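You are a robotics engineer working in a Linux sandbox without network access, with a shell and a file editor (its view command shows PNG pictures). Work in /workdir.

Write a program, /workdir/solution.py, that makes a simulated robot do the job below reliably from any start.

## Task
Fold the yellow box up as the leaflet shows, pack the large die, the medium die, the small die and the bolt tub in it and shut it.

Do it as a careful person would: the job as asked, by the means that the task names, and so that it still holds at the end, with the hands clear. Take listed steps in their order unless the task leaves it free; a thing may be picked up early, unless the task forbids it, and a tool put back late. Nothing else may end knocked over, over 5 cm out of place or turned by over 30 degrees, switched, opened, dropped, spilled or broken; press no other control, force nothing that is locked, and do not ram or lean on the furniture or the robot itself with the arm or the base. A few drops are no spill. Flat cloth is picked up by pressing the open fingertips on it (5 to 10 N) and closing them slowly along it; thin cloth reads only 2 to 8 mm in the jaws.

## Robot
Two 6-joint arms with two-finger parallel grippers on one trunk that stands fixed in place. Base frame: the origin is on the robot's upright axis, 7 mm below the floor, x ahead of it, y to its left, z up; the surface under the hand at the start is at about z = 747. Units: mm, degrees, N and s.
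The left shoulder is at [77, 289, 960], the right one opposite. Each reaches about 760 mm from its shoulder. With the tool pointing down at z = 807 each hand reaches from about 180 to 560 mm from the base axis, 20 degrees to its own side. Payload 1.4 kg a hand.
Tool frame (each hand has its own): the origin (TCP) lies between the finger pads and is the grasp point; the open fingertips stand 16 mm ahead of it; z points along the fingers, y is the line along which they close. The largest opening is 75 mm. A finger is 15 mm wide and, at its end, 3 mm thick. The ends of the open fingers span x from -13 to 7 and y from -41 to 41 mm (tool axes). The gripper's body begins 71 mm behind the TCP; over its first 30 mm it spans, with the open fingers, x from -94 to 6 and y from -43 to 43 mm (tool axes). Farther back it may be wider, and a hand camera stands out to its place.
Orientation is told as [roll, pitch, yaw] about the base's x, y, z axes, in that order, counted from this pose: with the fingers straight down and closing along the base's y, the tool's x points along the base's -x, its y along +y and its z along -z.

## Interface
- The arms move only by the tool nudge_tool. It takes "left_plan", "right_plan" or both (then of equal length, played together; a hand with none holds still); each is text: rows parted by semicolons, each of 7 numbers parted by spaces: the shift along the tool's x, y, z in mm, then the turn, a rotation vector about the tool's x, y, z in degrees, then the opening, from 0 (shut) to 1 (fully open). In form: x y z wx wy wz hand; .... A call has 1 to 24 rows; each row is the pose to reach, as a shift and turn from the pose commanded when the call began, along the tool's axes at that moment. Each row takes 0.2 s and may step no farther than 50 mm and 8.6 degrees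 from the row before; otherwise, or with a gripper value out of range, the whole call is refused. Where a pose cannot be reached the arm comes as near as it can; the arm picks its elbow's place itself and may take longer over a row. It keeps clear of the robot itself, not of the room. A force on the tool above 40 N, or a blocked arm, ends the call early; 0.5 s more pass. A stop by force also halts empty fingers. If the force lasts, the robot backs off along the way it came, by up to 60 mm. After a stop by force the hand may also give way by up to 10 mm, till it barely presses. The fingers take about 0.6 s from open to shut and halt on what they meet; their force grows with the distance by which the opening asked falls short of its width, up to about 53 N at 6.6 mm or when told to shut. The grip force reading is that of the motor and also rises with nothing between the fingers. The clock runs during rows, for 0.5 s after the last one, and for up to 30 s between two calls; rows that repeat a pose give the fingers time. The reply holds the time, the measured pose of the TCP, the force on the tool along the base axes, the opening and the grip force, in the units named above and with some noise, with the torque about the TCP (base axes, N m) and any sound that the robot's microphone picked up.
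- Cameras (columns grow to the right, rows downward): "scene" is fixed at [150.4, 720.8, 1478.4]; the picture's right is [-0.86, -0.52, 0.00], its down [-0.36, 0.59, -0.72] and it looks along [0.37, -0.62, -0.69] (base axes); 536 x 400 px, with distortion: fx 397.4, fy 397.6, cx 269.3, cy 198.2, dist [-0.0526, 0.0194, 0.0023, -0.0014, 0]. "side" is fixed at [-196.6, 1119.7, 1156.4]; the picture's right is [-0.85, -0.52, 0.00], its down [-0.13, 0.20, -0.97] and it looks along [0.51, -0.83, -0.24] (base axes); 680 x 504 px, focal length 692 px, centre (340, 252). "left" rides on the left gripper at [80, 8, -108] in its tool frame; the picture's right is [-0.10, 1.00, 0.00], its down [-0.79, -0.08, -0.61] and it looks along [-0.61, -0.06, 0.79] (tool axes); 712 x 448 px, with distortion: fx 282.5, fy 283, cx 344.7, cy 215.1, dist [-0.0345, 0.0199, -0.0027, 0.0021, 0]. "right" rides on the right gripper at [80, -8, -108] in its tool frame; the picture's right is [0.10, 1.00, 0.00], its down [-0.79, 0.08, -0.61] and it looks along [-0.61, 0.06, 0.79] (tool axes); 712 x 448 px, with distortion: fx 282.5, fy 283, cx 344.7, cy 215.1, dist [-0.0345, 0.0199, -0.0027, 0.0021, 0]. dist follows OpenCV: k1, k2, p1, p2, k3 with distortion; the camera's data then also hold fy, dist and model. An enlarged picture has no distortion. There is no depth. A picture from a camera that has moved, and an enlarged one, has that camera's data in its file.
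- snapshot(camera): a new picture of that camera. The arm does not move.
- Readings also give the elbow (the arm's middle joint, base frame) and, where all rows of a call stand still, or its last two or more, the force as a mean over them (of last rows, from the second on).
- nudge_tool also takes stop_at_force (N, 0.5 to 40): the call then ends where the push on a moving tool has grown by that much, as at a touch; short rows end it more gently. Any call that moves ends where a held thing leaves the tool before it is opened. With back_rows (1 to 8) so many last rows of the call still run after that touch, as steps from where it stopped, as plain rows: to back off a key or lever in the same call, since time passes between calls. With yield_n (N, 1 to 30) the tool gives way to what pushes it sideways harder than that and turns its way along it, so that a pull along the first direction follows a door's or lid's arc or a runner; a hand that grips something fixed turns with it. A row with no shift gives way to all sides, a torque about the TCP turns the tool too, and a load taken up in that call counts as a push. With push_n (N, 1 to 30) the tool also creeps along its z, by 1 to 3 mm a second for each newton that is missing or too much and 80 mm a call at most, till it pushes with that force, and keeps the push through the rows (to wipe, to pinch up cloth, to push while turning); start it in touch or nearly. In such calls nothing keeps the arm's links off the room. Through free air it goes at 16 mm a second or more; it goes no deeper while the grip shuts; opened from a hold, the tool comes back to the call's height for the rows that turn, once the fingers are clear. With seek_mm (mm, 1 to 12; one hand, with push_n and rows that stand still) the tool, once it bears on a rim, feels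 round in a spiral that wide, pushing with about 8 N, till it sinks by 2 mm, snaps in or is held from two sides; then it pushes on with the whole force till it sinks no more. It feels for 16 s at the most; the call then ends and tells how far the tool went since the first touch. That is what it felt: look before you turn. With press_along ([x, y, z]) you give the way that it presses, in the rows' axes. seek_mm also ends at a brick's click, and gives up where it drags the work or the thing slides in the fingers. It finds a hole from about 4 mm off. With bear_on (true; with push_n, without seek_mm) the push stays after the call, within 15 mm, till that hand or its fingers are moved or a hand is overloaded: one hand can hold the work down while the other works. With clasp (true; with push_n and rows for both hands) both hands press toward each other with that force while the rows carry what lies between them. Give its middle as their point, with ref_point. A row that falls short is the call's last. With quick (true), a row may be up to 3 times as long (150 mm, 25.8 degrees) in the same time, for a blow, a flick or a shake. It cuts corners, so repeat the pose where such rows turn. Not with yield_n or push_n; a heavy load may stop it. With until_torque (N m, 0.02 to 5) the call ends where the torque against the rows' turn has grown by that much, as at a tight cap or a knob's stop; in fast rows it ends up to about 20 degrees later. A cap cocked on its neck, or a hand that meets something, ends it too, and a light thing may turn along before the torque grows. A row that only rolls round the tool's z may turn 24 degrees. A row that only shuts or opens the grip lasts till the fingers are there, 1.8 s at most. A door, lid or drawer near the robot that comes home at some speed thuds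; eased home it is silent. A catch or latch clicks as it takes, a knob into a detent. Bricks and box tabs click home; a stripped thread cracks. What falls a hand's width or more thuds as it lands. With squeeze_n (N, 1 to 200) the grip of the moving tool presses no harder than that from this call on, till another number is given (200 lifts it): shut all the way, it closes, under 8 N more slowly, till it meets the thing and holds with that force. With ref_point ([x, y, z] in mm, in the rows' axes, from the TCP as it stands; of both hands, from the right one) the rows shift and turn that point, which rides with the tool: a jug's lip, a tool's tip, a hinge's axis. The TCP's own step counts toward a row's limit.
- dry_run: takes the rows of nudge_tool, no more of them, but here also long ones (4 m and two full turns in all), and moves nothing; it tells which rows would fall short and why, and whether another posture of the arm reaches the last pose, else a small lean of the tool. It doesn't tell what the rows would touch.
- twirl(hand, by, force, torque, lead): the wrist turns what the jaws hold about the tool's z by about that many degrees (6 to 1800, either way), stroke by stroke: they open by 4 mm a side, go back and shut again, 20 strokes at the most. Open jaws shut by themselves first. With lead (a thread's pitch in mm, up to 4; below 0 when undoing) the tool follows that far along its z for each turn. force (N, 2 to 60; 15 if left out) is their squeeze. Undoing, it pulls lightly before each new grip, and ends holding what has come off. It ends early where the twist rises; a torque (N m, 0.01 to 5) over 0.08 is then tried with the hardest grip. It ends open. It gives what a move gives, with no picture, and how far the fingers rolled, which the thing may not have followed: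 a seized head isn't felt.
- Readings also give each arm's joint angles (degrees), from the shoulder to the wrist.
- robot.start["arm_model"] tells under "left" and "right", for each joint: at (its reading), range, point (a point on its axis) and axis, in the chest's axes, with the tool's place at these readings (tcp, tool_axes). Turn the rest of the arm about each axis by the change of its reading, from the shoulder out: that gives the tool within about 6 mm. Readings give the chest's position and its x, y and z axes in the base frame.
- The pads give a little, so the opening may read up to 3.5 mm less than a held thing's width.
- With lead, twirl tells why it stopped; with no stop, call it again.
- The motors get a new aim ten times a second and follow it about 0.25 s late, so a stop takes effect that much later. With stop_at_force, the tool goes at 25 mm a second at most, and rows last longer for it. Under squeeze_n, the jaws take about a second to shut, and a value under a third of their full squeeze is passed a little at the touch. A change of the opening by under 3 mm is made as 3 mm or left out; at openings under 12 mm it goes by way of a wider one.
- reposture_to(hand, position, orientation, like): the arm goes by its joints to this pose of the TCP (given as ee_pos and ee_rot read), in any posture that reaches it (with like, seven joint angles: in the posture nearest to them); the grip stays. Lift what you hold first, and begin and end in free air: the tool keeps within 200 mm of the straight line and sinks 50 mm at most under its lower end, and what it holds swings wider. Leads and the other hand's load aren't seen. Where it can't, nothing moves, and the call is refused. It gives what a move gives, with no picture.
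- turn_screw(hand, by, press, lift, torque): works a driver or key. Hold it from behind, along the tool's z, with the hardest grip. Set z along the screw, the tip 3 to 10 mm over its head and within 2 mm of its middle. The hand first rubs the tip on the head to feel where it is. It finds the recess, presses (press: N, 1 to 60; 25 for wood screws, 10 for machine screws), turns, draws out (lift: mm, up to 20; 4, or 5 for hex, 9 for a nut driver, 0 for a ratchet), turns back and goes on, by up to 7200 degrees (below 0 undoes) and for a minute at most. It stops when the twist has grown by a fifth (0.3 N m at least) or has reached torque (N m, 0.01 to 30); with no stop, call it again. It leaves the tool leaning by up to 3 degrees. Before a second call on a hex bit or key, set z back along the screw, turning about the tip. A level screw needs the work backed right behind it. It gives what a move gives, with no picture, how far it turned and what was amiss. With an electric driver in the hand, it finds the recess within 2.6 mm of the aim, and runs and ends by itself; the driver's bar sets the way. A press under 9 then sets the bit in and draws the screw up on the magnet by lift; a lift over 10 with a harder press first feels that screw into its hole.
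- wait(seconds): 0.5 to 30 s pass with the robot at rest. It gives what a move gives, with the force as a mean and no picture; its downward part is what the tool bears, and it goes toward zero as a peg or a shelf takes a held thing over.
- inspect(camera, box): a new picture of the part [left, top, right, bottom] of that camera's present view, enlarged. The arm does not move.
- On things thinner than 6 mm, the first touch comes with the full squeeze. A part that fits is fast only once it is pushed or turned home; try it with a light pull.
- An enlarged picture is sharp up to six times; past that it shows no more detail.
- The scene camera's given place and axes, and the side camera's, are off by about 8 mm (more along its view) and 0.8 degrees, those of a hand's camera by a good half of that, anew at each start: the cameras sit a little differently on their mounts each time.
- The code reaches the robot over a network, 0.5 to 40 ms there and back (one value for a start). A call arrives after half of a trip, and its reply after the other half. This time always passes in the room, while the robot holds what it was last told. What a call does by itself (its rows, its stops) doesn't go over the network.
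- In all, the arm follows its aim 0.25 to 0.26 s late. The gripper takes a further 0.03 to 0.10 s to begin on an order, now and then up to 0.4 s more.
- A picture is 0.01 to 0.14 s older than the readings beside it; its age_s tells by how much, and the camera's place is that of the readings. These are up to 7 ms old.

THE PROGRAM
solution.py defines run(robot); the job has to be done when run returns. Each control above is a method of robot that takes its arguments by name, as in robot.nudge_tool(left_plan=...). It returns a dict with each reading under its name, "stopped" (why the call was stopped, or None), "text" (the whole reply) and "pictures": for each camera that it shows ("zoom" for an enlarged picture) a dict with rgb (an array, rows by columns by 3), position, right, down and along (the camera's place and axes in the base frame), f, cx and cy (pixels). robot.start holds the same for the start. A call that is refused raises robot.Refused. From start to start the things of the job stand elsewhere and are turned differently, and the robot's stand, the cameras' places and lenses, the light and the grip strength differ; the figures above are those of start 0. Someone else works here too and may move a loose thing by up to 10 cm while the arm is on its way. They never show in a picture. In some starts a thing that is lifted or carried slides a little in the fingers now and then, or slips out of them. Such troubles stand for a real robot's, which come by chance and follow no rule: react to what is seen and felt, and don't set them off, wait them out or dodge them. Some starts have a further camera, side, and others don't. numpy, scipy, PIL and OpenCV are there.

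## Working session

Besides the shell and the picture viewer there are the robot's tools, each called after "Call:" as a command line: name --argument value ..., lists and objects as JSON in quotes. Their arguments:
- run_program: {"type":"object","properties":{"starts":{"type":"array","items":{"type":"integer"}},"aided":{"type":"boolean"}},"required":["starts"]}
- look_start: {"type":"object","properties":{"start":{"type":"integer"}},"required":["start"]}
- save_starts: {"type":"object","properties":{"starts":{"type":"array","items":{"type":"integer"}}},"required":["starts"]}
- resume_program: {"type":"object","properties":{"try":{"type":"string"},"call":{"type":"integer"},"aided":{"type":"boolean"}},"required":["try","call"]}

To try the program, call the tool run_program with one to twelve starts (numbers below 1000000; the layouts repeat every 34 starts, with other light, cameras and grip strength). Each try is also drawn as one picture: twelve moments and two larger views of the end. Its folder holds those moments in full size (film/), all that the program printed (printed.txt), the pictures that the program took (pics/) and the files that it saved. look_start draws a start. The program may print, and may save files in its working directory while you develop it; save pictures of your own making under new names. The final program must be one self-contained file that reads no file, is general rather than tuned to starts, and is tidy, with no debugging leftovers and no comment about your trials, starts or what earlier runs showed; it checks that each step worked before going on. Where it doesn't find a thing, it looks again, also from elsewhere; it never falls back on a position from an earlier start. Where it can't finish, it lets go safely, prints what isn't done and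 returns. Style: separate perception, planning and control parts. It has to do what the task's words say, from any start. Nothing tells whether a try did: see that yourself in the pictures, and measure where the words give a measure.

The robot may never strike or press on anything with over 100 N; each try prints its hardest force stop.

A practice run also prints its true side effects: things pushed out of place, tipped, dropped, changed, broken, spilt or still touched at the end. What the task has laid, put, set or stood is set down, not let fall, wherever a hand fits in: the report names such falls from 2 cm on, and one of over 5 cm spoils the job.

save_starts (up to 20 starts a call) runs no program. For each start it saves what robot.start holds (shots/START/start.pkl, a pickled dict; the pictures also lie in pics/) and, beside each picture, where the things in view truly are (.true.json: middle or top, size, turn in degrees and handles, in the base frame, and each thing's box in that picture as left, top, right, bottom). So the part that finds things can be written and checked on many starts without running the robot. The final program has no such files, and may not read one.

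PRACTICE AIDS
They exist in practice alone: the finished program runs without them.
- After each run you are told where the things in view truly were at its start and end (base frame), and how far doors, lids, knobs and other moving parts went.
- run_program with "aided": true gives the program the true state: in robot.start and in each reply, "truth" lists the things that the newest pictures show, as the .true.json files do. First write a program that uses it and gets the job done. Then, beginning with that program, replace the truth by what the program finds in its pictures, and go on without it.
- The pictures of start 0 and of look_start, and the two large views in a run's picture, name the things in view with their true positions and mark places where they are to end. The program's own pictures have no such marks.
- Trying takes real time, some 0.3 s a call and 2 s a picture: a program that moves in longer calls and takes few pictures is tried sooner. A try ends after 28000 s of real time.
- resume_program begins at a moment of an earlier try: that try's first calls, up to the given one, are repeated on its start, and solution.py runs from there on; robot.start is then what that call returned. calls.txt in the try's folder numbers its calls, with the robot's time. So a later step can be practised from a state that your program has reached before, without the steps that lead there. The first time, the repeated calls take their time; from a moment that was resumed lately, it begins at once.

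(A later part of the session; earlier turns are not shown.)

```bash
cd /workdir; cat src/job.py src/bench.py; cat tmp/rm.py; cat tmp/lib.py; ls runs/158_start642/pics | head -20
```

```text
# ====================================================================================================
# The job: the steps in their order, each checked before the next
# ====================================================================================================

COST_LIMITS = (7, 15, 40)
SHUT, AJAR = 5.0, 14.0


class Task:
    """One step of the job: the least angles that it has to leave, the plans by which it can be done, and the move that does it.

    The tasks that it needs have to be still in order whenever it is begun."""

    def __init__(self, label, least, plans, act, tries, needs=()):
        self.label, self.least, self.plans, self.act, self.tries, self.needs = label, least, plans, act, tries, needs
        self.leeway = 0

    def done(self, folds):
        """A crease that has been folded far enough, or as far as it will go, may sag a little."""
        lack = max(angle - folds[name] for name, angle in self.least.items())
        if lack < 0 or not self.tries:
            self.leeway = 4 if self.tries else 9
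        return lack < self.leeway


def folding_stages(bench):
    """The leaflet's steps in their order; the tasks within a stage may be done in any order."""
    arms, rig = bench.rig.arms, bench.rig

    def task(label, least, move, act, tries, needs=()):
        return Task(label, least, lambda folds: [[move]], partial(act, bench), tries, needs)

    def crease(name, goal, enough):
        low, steep = (bending(arms, name, steepest) for steepest in (STEEP, 90))
        return Task(name, {name: enough}, lambda folds: [[low if folds[name] < STEEP else steep]], partial(bend, bench, goal=goal), 18)

    def ear(name, enough):
        return Task(name, {name: enough}, lambda folds: ear_plans(arms, name, folds[name]), partial(turn_ear, bench, name=name), 7)

    front_ears = [ear("near_front_ear", 75), ear("far_front_ear", 75)]
    back_ears = [ear("near_back_ear", 85), ear("far_back_ear", 85)]
    front = task("front", {"front": 25}, front_raising(rig.right), partial(raise_front, delays=iter((1, 4, 7, 10, 13))), 12, front_ears)
    top = task("top", {"roll": 27}, top_creasing(rig.right), crease_top, 4)
    return [
        [crease("near_side", 168, 81), crease("far_side", 168, 81)],
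        front_ears + back_ears,
        [front],
        [top],
        [task("roll", {"front": 84, "roll": 165}, front_rolling(rig.right), roll_front, 10, front_ears + [front])],
        [crease("near_wing", 180, 90), crease("far_wing", 180, 90), crease("flap", 114, 52)],
        [task("lid", {"back": 14}, lid_lifting(arms), lift_lid, 6, back_ears)],
        [task("back", {"back": 28}, lid_pushing(rig.left), push_lid_up, 6)],
    ]


def perform(bench, task, way, pin):
    """Does one move, with the other hand pinning the box or out of the way."""
    task.tries -= 1
    if pin is None:
        bench.make_way(way.arm, bench.box.pose @ way.keys)
    else:
        bench.pin(pin)
        bench.glance()
    try:
        task.act(way)
    except Hindered:
        way.cost += 2
        bench.room.setbacks.append(bench.box.pose)
        raise
    bench.room.setbacks.clear()
    bench.unpin()


def bring_in_reach(bench, choices, later=()):
    """Of some tasks, each given by its plans, the number of the easiest with its way and pin, if one is in reach.

    Otherwise the box is shifted or an item cleared out of its way, and None is given."""
    room, arms = bench.room, bench.rig.arms
    options = [(k, *best_start(room, bench.box, plans, arms)) for k, plans in enumerate(choices)]
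    *best, cost = min(options, key=lambda option: option[-1])
    for limit in COST_LIMITS:
        if cost < limit:
            return best
        if limit == COST_LIMITS[0]:
            with suppress(GiveUp):
                bench.find()
        if berth := best_berth(room, bench.box, arms, choices, later, limit):
            return relocate(bench, *berth)
        if limit > COST_LIMITS[0] and (item := item_in_the_way(room, bench.box, arms, choices, limit)):
            return transfer(bench, item, way_aside(bench, item))
    raise GiveUp("the box cannot be brought within reach")


def persist(bench, step, tries, items_shown=True):
    """Repeats a step till it tells that nothing is left to do; after a hindrance the hands let go and all is looked at anew."""
    hindered = False
    for _ in range(tries):
        try:
            if hindered:
                bench.let_go()
                bench.examine(LID_RANGES if bench.box.folds["back"] > 10 else {})
            if hindered and items_shown:
                bench.find()
            hindered = False
            if step():
                return True
        except (Hindered, bench.rig.robot.Refused) as trouble:
            print("Trying again:", trouble)
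            hindered = True
    return False


def fold_next(bench, stage, later):
    """Does one move for the easiest open task of a stage; tells whether the cameras show none to be open."""
    if len(stage) > 1 and all(task.done(bench.box.folds) for task in stage):
        bench.examine()
    folds = bench.box.folds
    left = [task for task in stage if not task.done(folds)]
    if undone := [need for task in left for need in task.needs if not need.done(folds)]:
        left, later = undone, left + later
    for task in left:
        if not task.tries:
            raise GiveUp(f"the {task.label} does not fold")
    if left and (easiest := bring_in_reach(bench, *([task.plans(folds) for task in tasks] for tasks in (left, later)))):
        perform(bench, left[easiest[0]], *easiest[1:])
    return not left


@cache
def last_moves(rig):
    return [lid_lowering(rig.left), flap_tucking(rig.right)] + [stowing(rig.right, corner) for corner in CORNERS]


def pack_next(bench):
    """Packs the first item that is not in the box; tells whether all have been seen in it, and a last look shows none outside."""
    left = [item for item in bench.room.items if not is_packed(bench.box, item)]
    if len(left) == len(bench.room.items) and not bring_in_reach(bench, [[last_moves(bench.rig)]]):
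        return False
    if left:
        pack(bench, left[0])
    else:
        with suppress(GiveUp):
            bench.find()
    bench.glance([bench.rig.right])
    return not left and all(is_packed(bench.box, item) for item in bench.room.items)


def shut_next(bench):
    """Shuts the lid unless the cameras show it shut, and tells whether they do. One that is just ajar is only pressed."""
    if lid_gap(bench.box) > SHUT:
        lowering, tucking = (best_way(bench.room, bench.box, move, bench.rig.arms)[0] for move in last_moves(bench.rig)[:2])
        if lid_gap(bench.box) > AJAR:
            shut_lid(bench, lowering, tucking)
        else:
            bench.travel(lowering.arm, on_lid(lowering.hinge.on(bench.box), 90, 62, 100, -35).T, 0)
            press_home(bench, lowering)
    return lid_gap(bench.box) <= SHUT


def lid_gap(box):
    """By how many degrees the lid is short of shut."""
    return max(180 - box.folds["back"] - box.folds["lid"], 75 - box.folds["back"])


def fold_box(bench):
    bench.survey()
    stages = folding_stages(bench)
    for k, stage in enumerate(stages):
        if not persist(bench, partial(fold_next, bench, stage, sum(stages[k + 1:], [])), 12 + 18 * len(stage)):
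            raise GiveUp("the hands do not get on with the " + " or the ".join(task.label for task in stage))


def pack_box(bench):
    if not persist(bench, partial(pack_next, bench), 26):
        raise GiveUp("not all the items are seen in the box")


def shut_box(bench):
    if not persist(bench, partial(shut_next, bench), 6, items_shown=False):
        raise GiveUp("the lid does not stay shut")


def run(robot):
    bench = Bench(robot)
    left = {"folding the box": fold_box, "packing the box": pack_box, "shutting the box": shut_box}
    try:
        for name in list(left):
            left[name](bench)
            del left[name]
        print("The box is folded, packed and shut.")
    except (GiveUp, Hindered, robot.Refused, ValueError) as trouble:
        print(f"Not done: {', '.join(left)} ({trouble})")
        with suppress(robot.Refused):
            bench.let_go()
    for arm in bench.rig.arms:
        with suppress(Hindered, robot.Refused):
            bench.park(arm)
SEARCH_RADIUS = 830.0


def visits(place, foci):
    """How often a place has been looked at."""
    return sum(np.linalg.norm(place - focus) < 30 for focus in foci)


class Eyes:
    """Takes pictures, with each camera where the calibration puts it and the arms masked."""

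    def __init__(self, rig):
        self.rig = rig
        self.fixed = {name: picture for name, picture in rig.robot.start["pictures"].items() if name in ("scene", "side")}
        self.gains = {name: white_balance(View(picture), rig.arms) for name, picture in rig.robot.start["pictures"].items()}
        self.corrections = dict.fromkeys(sorted(self.fixed), np.eye(4))

    def masked(self, view):
        for arm in self.rig.arms:
            centres, radii = arm_balls(arm, arm.q, arm.opening)
            view.hide(centres, radii + 8)
        return view

    def from_hand(self, arm):
        view = View(self.rig.robot.snapshot(camera=arm.hand)["pictures"][arm.hand], self.gains[arm.hand])
        arm.q = arm.chain.ik(view.pose @ inv(arm.stated_mount))
        view.pose, view.spread = arm.pose @ arm.mount, np.repeat([0.4, 1.5], 3)
        return self.masked(view)

    def from_room(self, camera, points=None):
        """A fixed camera's view, enlarged round the points if some are given."""
        if points is None:
            view = View(self.rig.robot.snapshot(camera=camera)["pictures"][camera], self.gains[camera])
        else:
            whole = View(self.fixed[camera])
            whole.pose = self.corrections[camera] @ whole.pose
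            pixels, size = whole.project(points), np.array([whole.width, whole.height])
            corners = np.r_[np.clip(pixels.min(0) - 14, 0, size - 60), np.clip(pixels.max(0) + 14, 60, size)]
            view = View(self.rig.robot.inspect(camera=camera, box=[int(v) for v in corners])["pictures"]["zoom"], self.gains[camera])
        view.pose = self.corrections[camera] @ view.pose
        return self.masked(view)

    def from_around(self, points):
        return [self.from_room(camera, points) for camera in self.corrections]


class Bench:
    """The robot with what it knows of the room and the box: it looks, and takes the hands about without collisions."""

    def __init__(self, robot):
        self.rig = Rig(robot)
        self.eyes = Eyes(self.rig)
        self.room = self.box = None
        self.rests, self.pinning = {}, None

    def other(self, arm):
        return self.rig.right if arm is self.rig.left else self.rig.left

    def travel(self, arm, goal, width=None, weight=0.0):
        """Takes a hand, and what it holds if that has a weight (N), through free air to a pose."""
        grip = arm.grip if width is None else width / JAWS
        if arm.solve(goal)[1] > 6:
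            raise Hindered(f"the {arm.hand} hand does not reach its place")
        rows, lack = route(self.room, self.box, arm, self.other(arm), goal, max(arm.opening, grip * JAWS), 15 * (weight > 0))
        if lack > 14:
            raise Hindered(f"the {arm.hand} hand has no free way")
        grips = np.linspace(arm.grip, grip, len(rows) + 1)[1:]
        self.rig.play({arm: [(q, g, np.eye(6)[2] * weight) for q, g in zip(rows, grips)]}, **({} if weight else {"squeeze_n": 200}))
        if not arm.anchored and not weight:
            self.rig.anchor(arm, rows[-1])

    def park(self, arm):
        if arm.hand in self.rests and gap(arm.aim, self.rests[arm.hand])[0] > 30:
            self.travel(arm, self.rests[arm.hand], JAWS)

    def make_way(self, arm, poses):
        """Parks the other arm if it is in the way of these poses."""
        other, poses = self.other(arm), np.concatenate([poses, above(poses, 70)])
        if arm_clearance(other, other.q_aim, other.opening, arm, arm.angles(poses), JAWS) < 110:
            self.park(other)

    def pin(self, way):
        """Presses the box to the table with shut fingers."""
        arm, T = way.arm, self.box.pose @ way.keys[0]
        self.make_way(arm, T[None])
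        self.travel(arm, T @ pose(p=(0, 0, -60)), 0)
        self.rig.go({arm: T @ pose(p=(0, 0, -12))}, 120)
        self.rig.settle(arm, tolerance=3)
        self.pinning = arm
        self.rig.go({arm: [T, Step(T, force=(0, 0, -PIN_FORCE))]}, 25)
        excess = arm.force[2] - PIN_FORCE
        arm.gauge()
        if excess > 8:
            self.rig.go({arm: Step(T, force=(0, 0, excess / 4 - PIN_FORCE))})

    def unpin(self):
        if self.pinning:
            arm, self.pinning = self.pinning, None
            self.rig.go({arm: [arm.aim, above(arm.aim, 8), above(arm.aim, 8) @ pose(p=(0, 0, -60))]}, 120)

    def let_go(self):
        """Opens the jaws a little and lifts both hands clear of whatever they touch."""
        for arm in sorted(self.rig.arms, key=lambda arm: arm is self.pinning):
            grip = min(arm.opening + 16, JAWS) / JAWS
            with suppress(Hindered):
                self.rig.play({arm: [(arm.q, grip, np.zeros(6))] * 3}, squeeze_n=200)
            for away in (0, 30, 60):
                with suppress(Hindered):
                    start = pose(p=(away, arm.side * away, 25 + away)) @ arm.pose
                    rows = np.linspace(arm.q, raised(arm, start, self.box.pose[2, 3] + 125), 3 if away else 8)[1:]
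                    self.rig.play({arm: [(q, grip, np.zeros(6)) for q in rows]})
                    break
        self.pinning = None

    def glance(self, arms=(), loose=None):
        """Finds the box's place and folds anew with the fixed cameras and those of these hands. Gives the views."""
        views = [self.eyes.from_hand(arm) for arm in arms] + self.eyes.from_around(self.box.points())
        if is_seen(found := track_box(self.box, views, loose or {}), views):
            self.box = found
        return views

    def observe(self, arms, loose):
        """Finds what a move has made of the loose creases; if a glance shows too little, looks from elsewhere."""
        expected, views = self.box, self.glance(arms, loose)
        if not is_seen(self.box, views) or any(is_missing(self.box, views, name) for name in list(loose)[-1:]):
            self.box = expected.moved(self.box.pose)
            self.examine(loose, views)

    def examine(self, loose=None, views=()):
        """Looks the box over with each hand's camera in turn, and again from other places till they show it."""
        self.unpin()
        views = list(views)
        for rank in (0, 9, 33):
            for arm in self.rig.arms:
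                self.park(self.other(arm))
                views.append(self.look_at(arm, self.box.points()[::23], rank))
            views += self.eyes.from_around(self.box.points())
            found = review_folds(track_box(self.box, views, loose or {}), views, LOCKED if self.rig.clicked else [])
            if is_seen(found, views):
                self.box = found
                return
            self.park(self.rig.right)
            self.box, views = search_place(self.box, views + [self.eyes.from_room(camera) for camera in self.eyes.corrections]), []
        raise GiveUp("the box is not to be seen on the table")

    def look_at(self, arm, points, rank=0):
        """A view of some points from a good place for the hand's camera; a higher rank gives a less good one."""
        postures = lookouts(self.room, self.box, arm, self.other(arm), points)
        for q in np.roll(postures, -rank, 0)[:80:20]:
            with suppress(Hindered):
                self.travel(arm, arm.pose_at(q), JAWS)
                return self.eyes.from_hand(arm)
        raise Hindered(f"the {arm.hand} hand has no place to look from")

    def find(self):
        """Finds the items anew: the right hand looks where they were, where they seem to be, and at the rest of the table."""
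        arm, items, places = self.rig.right, self.room.items, self.room.places(-60)
        places = places[np.linalg.norm(places - arm.chain.points[0], axis=1) < SEARCH_RADIUS]
        places[:, 2] += CARD * (panel_at(apply(inv(self.box.pose), places)[:, :2]) == 0)
        unseen, close, foci = places[self.room.support(places) > 0][::23], [], []
        former = {item: item.place for item in items if item.place is not None}
        for each in self.rig.arms:
            self.park(each)
        far = self.eyes.from_around(unseen)
        for look in range(16):
            found = find_items(items, places, far + close, self.box)
            missing = [item for item in items
                       if item not in found or item_scores(item, found[item][None], close, self.box, 3)[0] < ITEM_SEEN]
            for item in items:
                item.place = found.get(item, former.get(item))
            if not missing:
                return
            for mistaken in (found[item] for item in missing if item in found and visits(found[item], foci) > 2):
                places = places[np.linalg.norm(places - mistaken, axis=1) > 25]
            guesses = [known[item] for known in (former, found) for item in missing if item in known and visits(known[item], foci) < 3]
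            focus = unseen[unseen[:, 1].argmin()] + [0, 80, 0]
            if guesses and look % 3 < 2:
                focus = min(guesses, key=lambda guess: visits(guess, foci))
            close.append(self.look_at(arm, focus + square(40, 40), 12 * visits(focus, foci)))
            foci.append(focus)
            distances = np.linalg.norm(unseen - focus, axis=1)
            left = (distances > 90) & ~(close[-1].sees(unseen) & (distances < 250))
            unseen = unseen[left] if left.any() else unseen
        for item in missing:
            item.place = former.get(item)
        raise GiveUp("the " + " and the ".join(item.name for item in missing) + " cannot be found")

    def look_round(self, arm, sightings):
        """Calibrates an arm and its camera by looking at the flat blank from many sides; gives the views."""
        self.park(self.other(arm))
        postures = lookouts(self.room, self.box, arm, self.other(arm), self.box.points()[::23])
        views, close_ups = [], []
        for choice in (postures, postures[1::3], postures[2::3]):
            for q in spread_out(choice, 7, arm.q):
                with suppress(Hindered):
                    self.travel(arm, arm.chain.fk(q), JAWS)
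                close_ups.append(View(self.rig.robot.inspect(camera=arm.hand, box=FINGERTIP_WINDOW)["pictures"]["zoom"]))
                view = self.eyes.from_hand(arm)
                if locate_camera(view, self.box, [4.0, 25.0]):
                    views.append(view)
                    sightings.append((arm, arm.q, inv(self.box.pose) @ view.pose))
                    self.box = Box(calibrate_arms(sightings, self.box.pose)[0])
            if len(views) >= 5 and calibrate_mount(arm, close_ups):
                self.box = Box(calibrate_arms(sightings, self.box.pose)[0])
                return views
        raise GiveUp(f"the {arm.hand} hand's camera does not find the flat box")

    def chart(self, views):
        """Maps the table from these views, and picks the places where the arms rest."""
        self.room = map_room(views, self.box)
        places = [np.array(self.eyes.fixed[camera]["position"]) for camera in self.eyes.corrections]
        self.rests = {arm.hand: resting_pose(self.room, self.box, arm, places) for arm in self.rig.arms}

    def survey(self):
        """Finds the flat blank, calibrates the arms and the cameras on it, and maps the table."""
        rig, eyes = self.rig, self.eyes
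        scene = eyes.masked(View(eyes.fixed["scene"], eyes.gains["scene"]))
        self.box = fit_box(Box(search_blank(scene, ROUGH_LEVEL)[0]), [scene], (12, 8, 5, 4), 20, {})[0]
        self.chart([scene])
        for arm in rig.arms:
            rig.anchor(arm)
        sightings, views = [], []
        for arm in rig.arms:
            views += self.look_round(arm, sightings)
        self.park(rig.right)
        for view, sighting in zip(views, sightings):
            view.pose = self.box.pose @ sighting[2]
        for camera in list(eyes.corrections):
            view = eyes.from_room(camera, self.box.points())
            stated = view.pose
            if locate_camera(view, self.box, [1.0, 8.0]):
                eyes.corrections[camera] = view.pose @ inv(stated)
                views.append(eyes.from_room(camera))
            else:
                del eyes.corrections[camera]
        self.chart(views)
        self.room.items = [Item(name) for name in ITEM_PROFILES]
        self.find()
"""rm.py RUN...: room maps, recomputed"""
__name__='x'; exec(open('/workdir/tmp/tt.py').read()); ims=[]
for r in sorted(sum((glob.glob('/workdir/runs/'+a+'*') for a in sys.argv[1:]),[])):
    records(r); o=[o for o in DEV[r]['obs'] if 'survey' in o][-1]; V=views_of(r,o,'survey'); room=map_room(V,Box(o['pose'])); v=[v for v in V if v.width==536][0]
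    cells=np.dstack([Room.CELLS,np.full(Room.CELLS.shape[:2],room.level)]); im=np.clip(sample(v.smooth,v.project(cells))*1.5*v.sees(cells)[...,None],0,255).astype(np.uint8)
    im[(room.inset>0)&(room.inset<7)]=(0,255,0); f=room.field[...,0]; im[(f>0)&(f<6)]=(255,0,0); ims.append(cv2.resize(im[::-1,::-1],None,fx=1.15,fy=1.15))
grid(ims,4)
import json,pickle,glob,os,sys,time
from PIL import Image
for _f in open('/workdir/src/ORDER').read().split():
    exec(compile(open(f'/workdir/src/{_f}.py').read(),f'/workdir/src/{_f}.py','exec'))
sys.path.insert(0,'/workdir/tmp')
from truth import truth,start
from mont import mont
np.set_printoptions(precision=1,suppress=True,linewidth=200)
def loadpic(f):
    d=json.load(open(f[:-4]+'.json')); d['rgb']=np.array(Image.open(f).convert('RGB')); return d
def loadview(f): return View(loadpic(f))
def save(a,f='/workdir/tmp/m.png'): Image.fromarray(a).save(f)
def grid(ims,cols):
    h=max(i.shape[0] for i in ims); w=max(i.shape[1] for i in ims)
    ims=[np.pad(i,((0,h-i.shape[0]),(0,w-i.shape[1]),(0,0))) for i in ims]; ims+=[ims[0]*0]*(-len(ims)%cols)
    save(np.vstack([np.hstack(ims[i:i+cols]) for i in range(0,len(ims),cols)]))
class Fake:
    def __init__(s,st): s.start=st
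def draw_room(room,v,tag='',boxes=()):
    g=np.dstack([Room.CELLS,np.full(Room.CELLS.shape[:2],room.level)]); p=v.project(g)
    o=(sample(v.rgb,p)*v.inside(p)[...,None]).astype(np.uint8)
    o[room.heights>0]=o[room.heights>0]//2+np.uint8([120,0,0])
    o[(room.inset>0)&(room.inset<7)]=(0,255,255)
    for b in boxes:
        c=room.cells_of(apply(b.pose,RIM_POINT[RIM_BEYOND<0])[:,:2]); o[c]=(0,255,0)
    o=np.ascontiguousarray(o[::-1,::-1][10:,10:-30]); cv2.putText(o,str(tag),(3,18),0,.6,(255,255,0),2); return o
def draw_fit(v,box,w=None):
    o=v.rgb.copy(); o[v.hidden>0]=o[v.hidden>0]//2+np.uint8([0,0,50]); e=Edges(v,box,NAMES,3.)
    for p,f,off,b in zip(v.project(e.points),e.found,e.offset,e.backed): cv2.circle(o,tuple(np.rint(p).astype(int).tolist()),1,(0,255,0) if f and abs(off)<1.2 else (0,0,255) if b else (255,0,0),-1)
    return o if w is None else cv2.resize(o,(w,w*o.shape[0]//o.shape[1]),interpolation=cv2.INTER_AREA)
000_left.json
000_left.png
000_right.json
000_right.png
000_scene.json
000_scene.png
000_side.json
000_side.png
006_zoom.json
006_zoom.png
007_left.json
007_left.png
010_zoom.json
010_zoom.png
011_left.json
011_left.png
013_zoom.json
013_zoom.png
014_left.json
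014_left.png
```

```bash
cd /workdir; cat tmp/hooks.py; cat tmp/mk.py; cat tmp/edge.py; head -c 1500 runs/158_start642/calls.txt
```

```text
# ---------------- dev hooks
from copy import deepcopy
import pickle,time,base64,zlib,traceback
np.set_printoptions(precision=1,suppress=True,linewidth=200)
TN={'left side':'near_side','right side':'far_side','left front ear':'near_front_ear','left back ear':'near_back_ear','right front ear':'far_front_ear','right back ear':'far_back_ear','front wall':'front','wall top':'top','inner wall':'inner','back wall':'back','lid':'lid','left lid wing':'near_wing','right lid wing':'far_wing','lid flap':'flap'}
SHORT={'near_side':'ns','far_side':'fs','near_front_ear':'nfe','near_back_ear':'nbe','far_front_ear':'ffe','far_back_ear':'fbe','near_wing':'nw','far_wing':'fw'}
class D: n=0; t=0; truth={}; fresh=set(); M=np.eye(4); out=[]; obs=[]; states={}; calls=[]; t0=time.time(); pics=0
def log(*a): D.out.append(' '.join(str(x) for x in a)); open('dev.txt','w').write('\n'.join(D.out)+'\n')
_print=print
def print(*a): log('PRINT #%d'%D.n,*a); _print(*[str(x)[:110] for x in a])
class Rec:
    def __init__(s,robot): s.r=robot; s.start=robot.start; s.Refused=robot.Refused; s.take(robot.start)
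    def take(s,r):
        for t in r.get('truth',[]): n=t['name'].replace('yellow box ',''); n=TN.get(n,n); D.truth[n]=t; D.fresh.add(n)
        D.t=r.get('t',D.t)
    def __getattr__(s,n):
        f=getattr(s.r,n)
        def g(**k):
            D.n+=1; r=f(**k)
            if r.get('pictures'):
                s.take(r)
                for p in r['pictures'].values(): p['number']=D.pics; D.pics+=1
            D.t=r.get('t',D.t); D.calls.append((D.n,n,{k:v for k,v in r.items() if k not in('pictures','text')}))
            if r.get('heard') or r.get('stopped'): log('   [%d]'%D.n,r.get('heard') or '',(r.get('stopped') or '')[:70])
            return r
        return g
_vi=View.__init__
def _vinit(s,p,*a): _vi(s,p,*a); s.number=p.get('number')
View.__init__=_vinit
def vdata(v): return dict(number=v.number,pose=v.pose.copy(),spread=v.spread,hidden=zlib.compress(v.hidden.tobytes()))
def true_box():
    b=D.truth['yellow box']; c=b['centre']
    B=D.M@level_pose(c[0],c[1],0,b['yaw']); B[2,3]=D.level
    return Box(B,{n:t['now'] for n,t in D.truth.items() if 'now' in t and n in PANELS})
def wrap(owner,name):
    def deco(f):
        old=getattr(owner,name) if owner else globals()[name]
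        new=lambda *a,**k:f(old,*a,**k)
        setattr(owner,name,new) if owner else globals().__setitem__(name,new)
    return deco
def fs(F,names): return ' '.join('%s=%.0f'%(SHORT.get(n,n),F[n]) for n in names)
@wrap(None,'track_box')
def _(old,box,views,loose):
    rec=dict(n=D.n,pose=box.pose,folds=box.folds,loose=loose,views=[vdata(v) for v in views]); D.obs.append(rec)
    b=old(box,views,loose); s='  see#%d (%.0f,%.0f,%.0f) %s agree %.2f/%d'%(D.n,*b.pose[:2,3],yaw_of(b.pose),fs(b.folds,['roll' if n=='top' else n for n in loose]),*agreement(b,views))
    if gap(b.pose,box.pose)[0]>4 or gap(b.pose,box.pose)[1]>2: s+=' moved %.0f/%.0f'%gap(b.pose,box.pose)
    if D.truth:
        t=true_box(); rec.update(true_pose=t.pose,true_folds=t.folds,fresh=set(D.fresh))
        bad=[n for n in NAMES[1:] if n in D.fresh and abs(t.folds[m:='roll' if n in('top','inner') else n]-b.folds[m])>4]
        if bad: s+=' TRUE '+fs(t.folds,bad)+' SEEN '+fs(b.folds,bad)
        if CHEAT: b=b.folded({n:t.folds[n] for n in bad})
        if 'yellow box' in D.fresh and (gap(t.pose,b.pose)[0]>3.5 or gap(t.pose,b.pose)[1]>1.5):
            s+=' POSE OFF %.1f/%.1f'%gap(t.pose,b.pose)
            if CHEAT: b=b.moved(t.pose)
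        if D.truth['yellow box'].get('tilt'): s+=' tilt %s'%D.truth['yellow box']['tilt']
    log(s); return b
@wrap(None,'review_folds')
def _(old,box,views,settled):
    D.obs[-1]['review']=True; b=old(box,views,settled); c=[n for n in NAMES if abs(b.folds[n]-box.folds[n])>4]
    log('  examined#%d'%D.n,fs(b.folds,[n for n in NAMES if abs(b.folds[n])>3]),*(['WAS',fs(box.folds,c)] if c else [])); return box if CHEAT else b
@wrap(Bench,'examine')
def _(old,self,*a,**k): D.fresh.clear(); return old(self,*a,**k)
@wrap(Rig,'settle')
def _(old,self,*arms,**k):
    a=arms[0]; E=[]; dist=lambda:E.append(round(float(gap(a.pose@pose(p=TIP),a.aim@pose(p=TIP))[0]),1)); dist(); send=self.send
    self.send=lambda *x,**y:(send(*x,**y),dist())
    try: old(self,*arms,**k)
    finally:
        del self.send
        if max(E[1:]+[0])>5.5: log('   settle#%d'%D.n,a.hand[0],E)
@wrap(Bench,'glance')
def _(old,self,*a,**k): D.fresh.clear(); return old(self,*a,**k)
def _note(self,tag,arm):
    s='   %s#%d tip %s dev %s op %.1f'%(tag,D.n,tip_of(inv(self.box.pose)@arm.pose),tip_of(inv(self.box.pose)@arm.pose)-tip_of(inv(self.box.pose)@arm.aim),arm.opening)
    if D.truth and NOTES:
        D.fresh.clear(); self.eyes.from_room(list(self.eyes.corrections)[-1],self.box.points()); F=true_box().folds
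        s+=' '+fs(F,[n for n in NAMES if n in D.fresh and abs(F[n]-self.box.folds[n])>2 and not('ear' in n and abs(F[n]-90)<2)])
    log(s)
Bench.note=_note
@wrap(None,'calibrate_arms')
def _(old,*a): r=old(*a); D.res=r[1]; return r
@wrap(None,'calibrate_mount')
def _(old,arm,v): r=old(arm,v); log('mount',arm.hand,r,arm.mount[:3,3]-arm.stated_mount[:3,3]); return r
def checkpoint(b):
    room=(D.room,[dict(place=i.place) for i in b.room.items])
    D.states[D.n]=zlib.compress(pickle.dumps(dict(arms=[dict(a.__dict__,chain=None) for a in b.rig.arms],room=room,box=(b.box.pose,b.box.folds),rests=b.rests,corr=b.eyes.corrections,gains=b.eyes.gains,M=D.M,truth=D.truth,start=D.start,n=D.n,left=D.left)))
@wrap(Room,'__init__')
def _(old,r,*a): D.room=a; old(r,*a)
@wrap(None,'map_room')
def _(old,views,box):
    D.obs.append(dict(survey=[vdata(v) for v in views],pose=box.pose,truth=deepcopy(D.truth))); D.level=box.pose[2,3]
    if D.truth: D.M=np.eye(4); D.M=box.pose@inv(true_box().pose)
    return old(views,box)
def ierr(i,p): return '%.0f'%np.linalg.norm(apply(D.M,D.truth[i.name]['centre'])[:2]-p[:2])+('T%s'%D.truth[i.name]['tilt'] if D.truth[i.name].get('tilt',0)>5 else '') if i.name in D.truth else '(%.0f,%.0f)'%tuple(p[:2])
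@wrap(None,'find_items')
def _(old,items,places,views,box):
    D.finding=True; r=old(items,places,views,box); D.finding=False
    D.obs.append(dict(n=D.n,items=[i.name for i in items],views=[vdata(v) for v in views],pose=box.pose,folds=box.folds,truth=deepcopy(D.truth)))
    log('   find#%d'%D.n,len(views),[i.name[0]+ierr(i,p) for i,p in r.items()]); return r
@wrap(None,'pinpoint')
def _(old,i,near,views,box):
    r=old(i,near,views,box)
    if not getattr(D,'finding',0):
        D.obs.append(dict(n=D.n,items=[i.name],near=near,views=[vdata(v) for v in views],pose=box.pose,folds=box.folds,truth=deepcopy(D.truth)))
        log('   spot#%d %s shift %s like %.2f err'%(D.n,i.name,(r[0]-near)[:2],r[1]),ierr(i,r[0]))
    return r
@wrap(None,'sight')
def _(old,i,view,box):
    D.finding=True; r=old(i,view,box); D.finding=False
    D.obs.append(dict(n=D.n,items=[i.name],near=i.place,views=[vdata(view)],pose=box.pose,folds=box.folds,truth=deepcopy(D.truth)))
    log('   spot#%d %s shift %s like %.2f err'%(D.n,i.name,r[0]-i.place,r[1]),ierr(i,r[0])); return r
@wrap(None,'transfer')
def _(old,b,i,w): log('   move#%d %s %s (%.0f,%.0f)>(%.0f,%.0f) tilt %d cost %.0f'%(D.n,i.name[0],w.arm.hand[0].upper(),*i.place[:2],*w.place[:2],np.degrees(np.arccos(min(1,-w.keys[0][2,2])))+.5,w.cost)); return old(b,i,w)
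@wrap(Bench,'survey')
def _(old,b):
    if STATE:
        for a,d in zip(b.rig.arms,STATE['arms']): d.pop('chain'); a.__dict__.update(d)
        r=STATE['room']
        if isinstance(r,dict): r=((r['level'],r['inset']>0,r['fixtures']),[dict(place=np.r_[d['place'],r['level']]) for d in r['items']])
        b.room=Room(*r[0]); b.room.items=[Item(n) for n in ITEM_PROFILES]
        for i,d in zip(b.room.items,r[1]): i.place=d['place']
        b.box=Box(*STATE['box']); b.rests=STATE['rests']; b.eyes.corrections=STATE['corr']; b.eyes.gains=STATE.get('gains',b.eyes.gains); D.M=STATE['M']; D.level=b.room.level
        b.glance(); return
    old(b)
    log('survey #%d t=%.0f wall %.0f'%(D.n,D.t,time.time()-D.t0),len(D.res),'rms',np.sqrt(((D.res*[1.5,1.5,1.5,.35,.35,.35])**2).mean(0)),list(b.eyes.corrections),b.box.pose[:3,3],'%.0f'%yaw_of(b.box.pose))
@wrap(None,'fold_next')
def _(old,b,stage,later):
    if STATE and STATE.get('left',99)<len(later): return True
    D.left=len(later); checkpoint(b)
    if any(t.label==STOP for t in stage): raise SystemError('dev stop')
    return old(b,stage,later)
for _n in('pack_next','shut_next'):
    @wrap(None,_n)
    def _(old,b,_n=_n):
        if STATE and STATE.get('left',99)==-2 and _n[0]=='p': return True
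        D.left=-1-(_n[0]=='s'); checkpoint(b); log('#%d t=%.0f %s -'%(D.n,D.t,_n[:4]))
        if STOP==_n[:4]: raise SystemError('dev stop')
        return old(b)
@wrap(None,'perform')
def _(old,b,task,way,pin):
    h=getattr(way,'hinge',None)
    log('#%d t=%.0f/%.0f %s %s'%(D.n,D.t,time.time()-D.t0,task.label,way.arm.hand[0]),(h.along,h.flip,h.slant) if h else (way.flip,way.lead,way.goal),'' if pin is None else 'pin %s tilt %.0f'%(tip_of(pin.keys[0])[:2],np.degrees(np.arccos(min(1,-pin.keys[0][2,2])))))
    return old(b,task,way,pin)
@wrap(None,'relocate')
def _(old,b,way,T): log('#%d t=%.0f %s %s to (%.0f,%.0f,%.0f)'%(D.n,D.t,'carry',way.arm.hand[0],*T[:2,3],yaw_of(T))); return old(b,way,T)
@wrap(None,'run')
def _(old,robot):
    global STATE
    R=Rec(robot); STATE=BLOB and pickle.loads(zlib.decompress(base64.b64decode(BLOB[min(BLOB,key=lambda k:abs(k[0]-robot.start['t']) if 't' in robot.start else min(abs(x-sum(p['position'])) for x in k[1] for p in robot.start['pictures'].values()))] if len(BLOB)>1 else [*BLOB.values()][0])))
    if STATE:
        if BUMP and STATE['left']>=5: STATE['left']+=BUMP
        R.start=deepcopy(STATE['start']); D.n=STATE['n']; D.truth=STATE['truth'] if CHEAT else {}
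        for p in R.start['pictures'].values(): p['rgb']=np.zeros(p['rgb'],np.uint8)
    if not STATE and int(abs(sum(R.start['pictures']['scene']['position']))*10)%2: R.start=dict(R.start,pictures={c:p for c,p in R.start['pictures'].items() if c!='side'})
    D.start=dict(R.start,pictures={c:dict(p,rgb=p['rgb'].shape) for c,p in R.start['pictures'].items()})
    try: old(R)
    except SystemError: pass
    except Exception: log(traceback.format_exc()[-900:]); _print('CRASH',traceback.format_exc()[-300:])
    finally:
        log('END #%d t=%.0f wall %.0f'%(D.n,D.t,time.time()-D.t0)); pickle.dump(dict(obs=D.obs,states=D.states,calls=D.calls,M=D.M),open('dev.pkl','wb'))
"""mk.py [final] [run=NNN call=N] [STOP=label CHEAT=0 NOTES=0] [extra=file]: builds solution.py from src (+ dev hooks)."""
import sys,pickle,base64,glob,os
os.chdir('/workdir'); o=dict(a.split('=') for a in sys.argv[1:] if '=' in a)
s='\n\n'.join(open(f'src/{p}.py').read() for p in open('src/ORDER').read().split())
if 'final' in sys.argv: s=''.join(l for l in s.splitlines(True) if 'bench.note(' not in l)
else:
    blob=None
    if 'at' in o:
        blob={}
        for x in o['at'].split(','):
            r,n=x.split(':'); d=pickle.load(open(f'runs/{r}/dev.pkl','rb'))
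            import zlib; P=pickle.loads(zlib.decompress(d['states'][int(n)]))['start']['pictures']
            blob[([c[2]['t'] for c in d['calls'] if c[0]<=int(n) and 't' in c[2]]+[0])[-1 if int(n)<d['calls'][0][0] else -2],tuple(float(sum(p['position'])) for p in P.values())]=base64.b64encode(d['states'][int(n)])
    s+='\n\nBLOB=%r\nSTOP=%r\nCHEAT=%s\nNOTES=%s\nBUMP=%s\n'%(blob,o.get('STOP'),o.get('CHEAT',0),o.get('NOTES',1),o.get('BUMP',0))+open('tmp/hooks.py').read()
    if 'extra' in o: s+=open('tmp/'+o['extra']).read()
compile(s,'s','exec'); open('solution.py','w').write(s); print(len(s.splitlines()),'lines')
"""edge.py RUNS: near edge (distance from robot axis, turn, from box) and right edge per layout; caches the votes"""
__name__='x'; exec(open('/workdir/tmp/tt.py').read()); from collections import defaultdict
out=defaultdict(list); wc=within_corner
def spy(evidence,middle):
    global E; E=(evidence,middle); return wc(evidence,middle)
within_corner=spy
for r in sorted(sum((glob.glob('/workdir/runs/'+a+'*') for a in sys.argv[1:]),[])):
    try: records(r); o=[o for o in DEV[r]['obs'] if 'survey' in o][-1]; V=views_of(r,o,'survey')
    except Exception: continue
    if len(V)<3: continue
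    room=map_room(V,Box(o['pose'])); e,m=E; c=wc(e,m); d=distance_transform_edt(~c)*Room.CELL; at=lambda p:np.unravel_index(np.linalg.norm(Room.CELLS-p,axis=-1).argmin(),c.shape)
    out[int(r.split('start')[1])%34].append('%.0f/%.0f'%(room.support(np.array([[100.,100,0]]))[0],room.support(o['pose'][None,:3,3])[0])); DEV.pop(r)
print('; '.join('%d: '%k+' '.join(v) for k,v in sorted(out.items())))
1 1.6 s reposture_to
2 2.4 s reposture_to
3 5.7 s nudge_tool
4 8.1 s nudge_tool
5 8.1 s inspect
6 8.1 s snapshot
7 11.3 s nudge_tool
8 11.4 s inspect
9 11.4 s snapshot
10 14.6 s nudge_tool
11 14.6 s inspect
12 14.6 s snapshot
13 17.4 s nudge_tool
14 17.4 s inspect
15 17.5 s snapshot
16 20.5 s nudge_tool
17 20.5 s inspect
18 20.6 s snapshot
19 23.4 s nudge_tool
20 23.4 s inspect
21 23.4 s snapshot
22 28.1 s nudge_tool
23 28.1 s inspect
24 28.1 s snapshot
25 33.0 s nudge_tool
26 38.3 s nudge_tool
27 39.6 s nudge_tool
28 39.6 s inspect
29 39.7 s snapshot
30 42.5 s nudge_tool
31 42.5 s inspect
32 42.6 s snapshot
33 46.7 s nudge_tool
34 46.7 s inspect
35 46.8 s snapshot
36 50.1 s nudge_tool
37 50.1 s inspect
38 50.1 s snapshot
39 53.6 s nudge_tool
40 53.6 s inspect
41 53.7 s snapshot
42 56.6 s nudge_tool
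43 56.7 s inspect
44 56.7 s snapshot
45 60.5 s nudge_tool
46 60.5 s inspect
47 60.5 s snapshot
48 66.9 s nudge_tool
49 66.9 s inspect
50 67.4 s snapshot
51 67.4 s inspect
52 67.8 s snapshot
53 70.1 s nudge_tool
54 70.1 s inspect
55 70.2 s inspect
56 75.9 s nudge_tool
57 75.9 s snapshot
58 79.2 s nudge_tool
59 79.2 s snapshot
60 86.4 s nudge_tool
61 86.5 s inspect
62 86.5 s inspect
63 92.1 s nudge_tool
64 92.1 s snapshot
65 98.7 s nudge_tool
66 100.6 s nudge_tool
67 100.6 s snapshot
68 108.6 s nudge_tool
69 112.2 s nudge_tool
70 113.3 s nudge_tool
71 114.2 s nudge_tool
72 117.2 s nudge_tool
73 120.7 s nudge_tool
74 121.8 s nudge_tool
75 123.0 s nudge_tool
76 124.1 s nudge_tool
77 1
```

```bash
cd /workdir; sed -i 's/if not STATE and int(abs/if DROP and not STATE and int(abs/' tmp/hooks.py; sed -i "s/BUMP=%s\\\\n'%(blob,/BUMP=%s\\\\nDROP=%s\\\\n'%(blob,/; s/o.get('BUMP',0))/o.get('BUMP',0),o.get('DROP',0))/" tmp/mk.py; python tmp/mk.py STOP=near_side; grep -n "^DROP" solution.py
```

```text
2802 lines
2642:DROP=0
```

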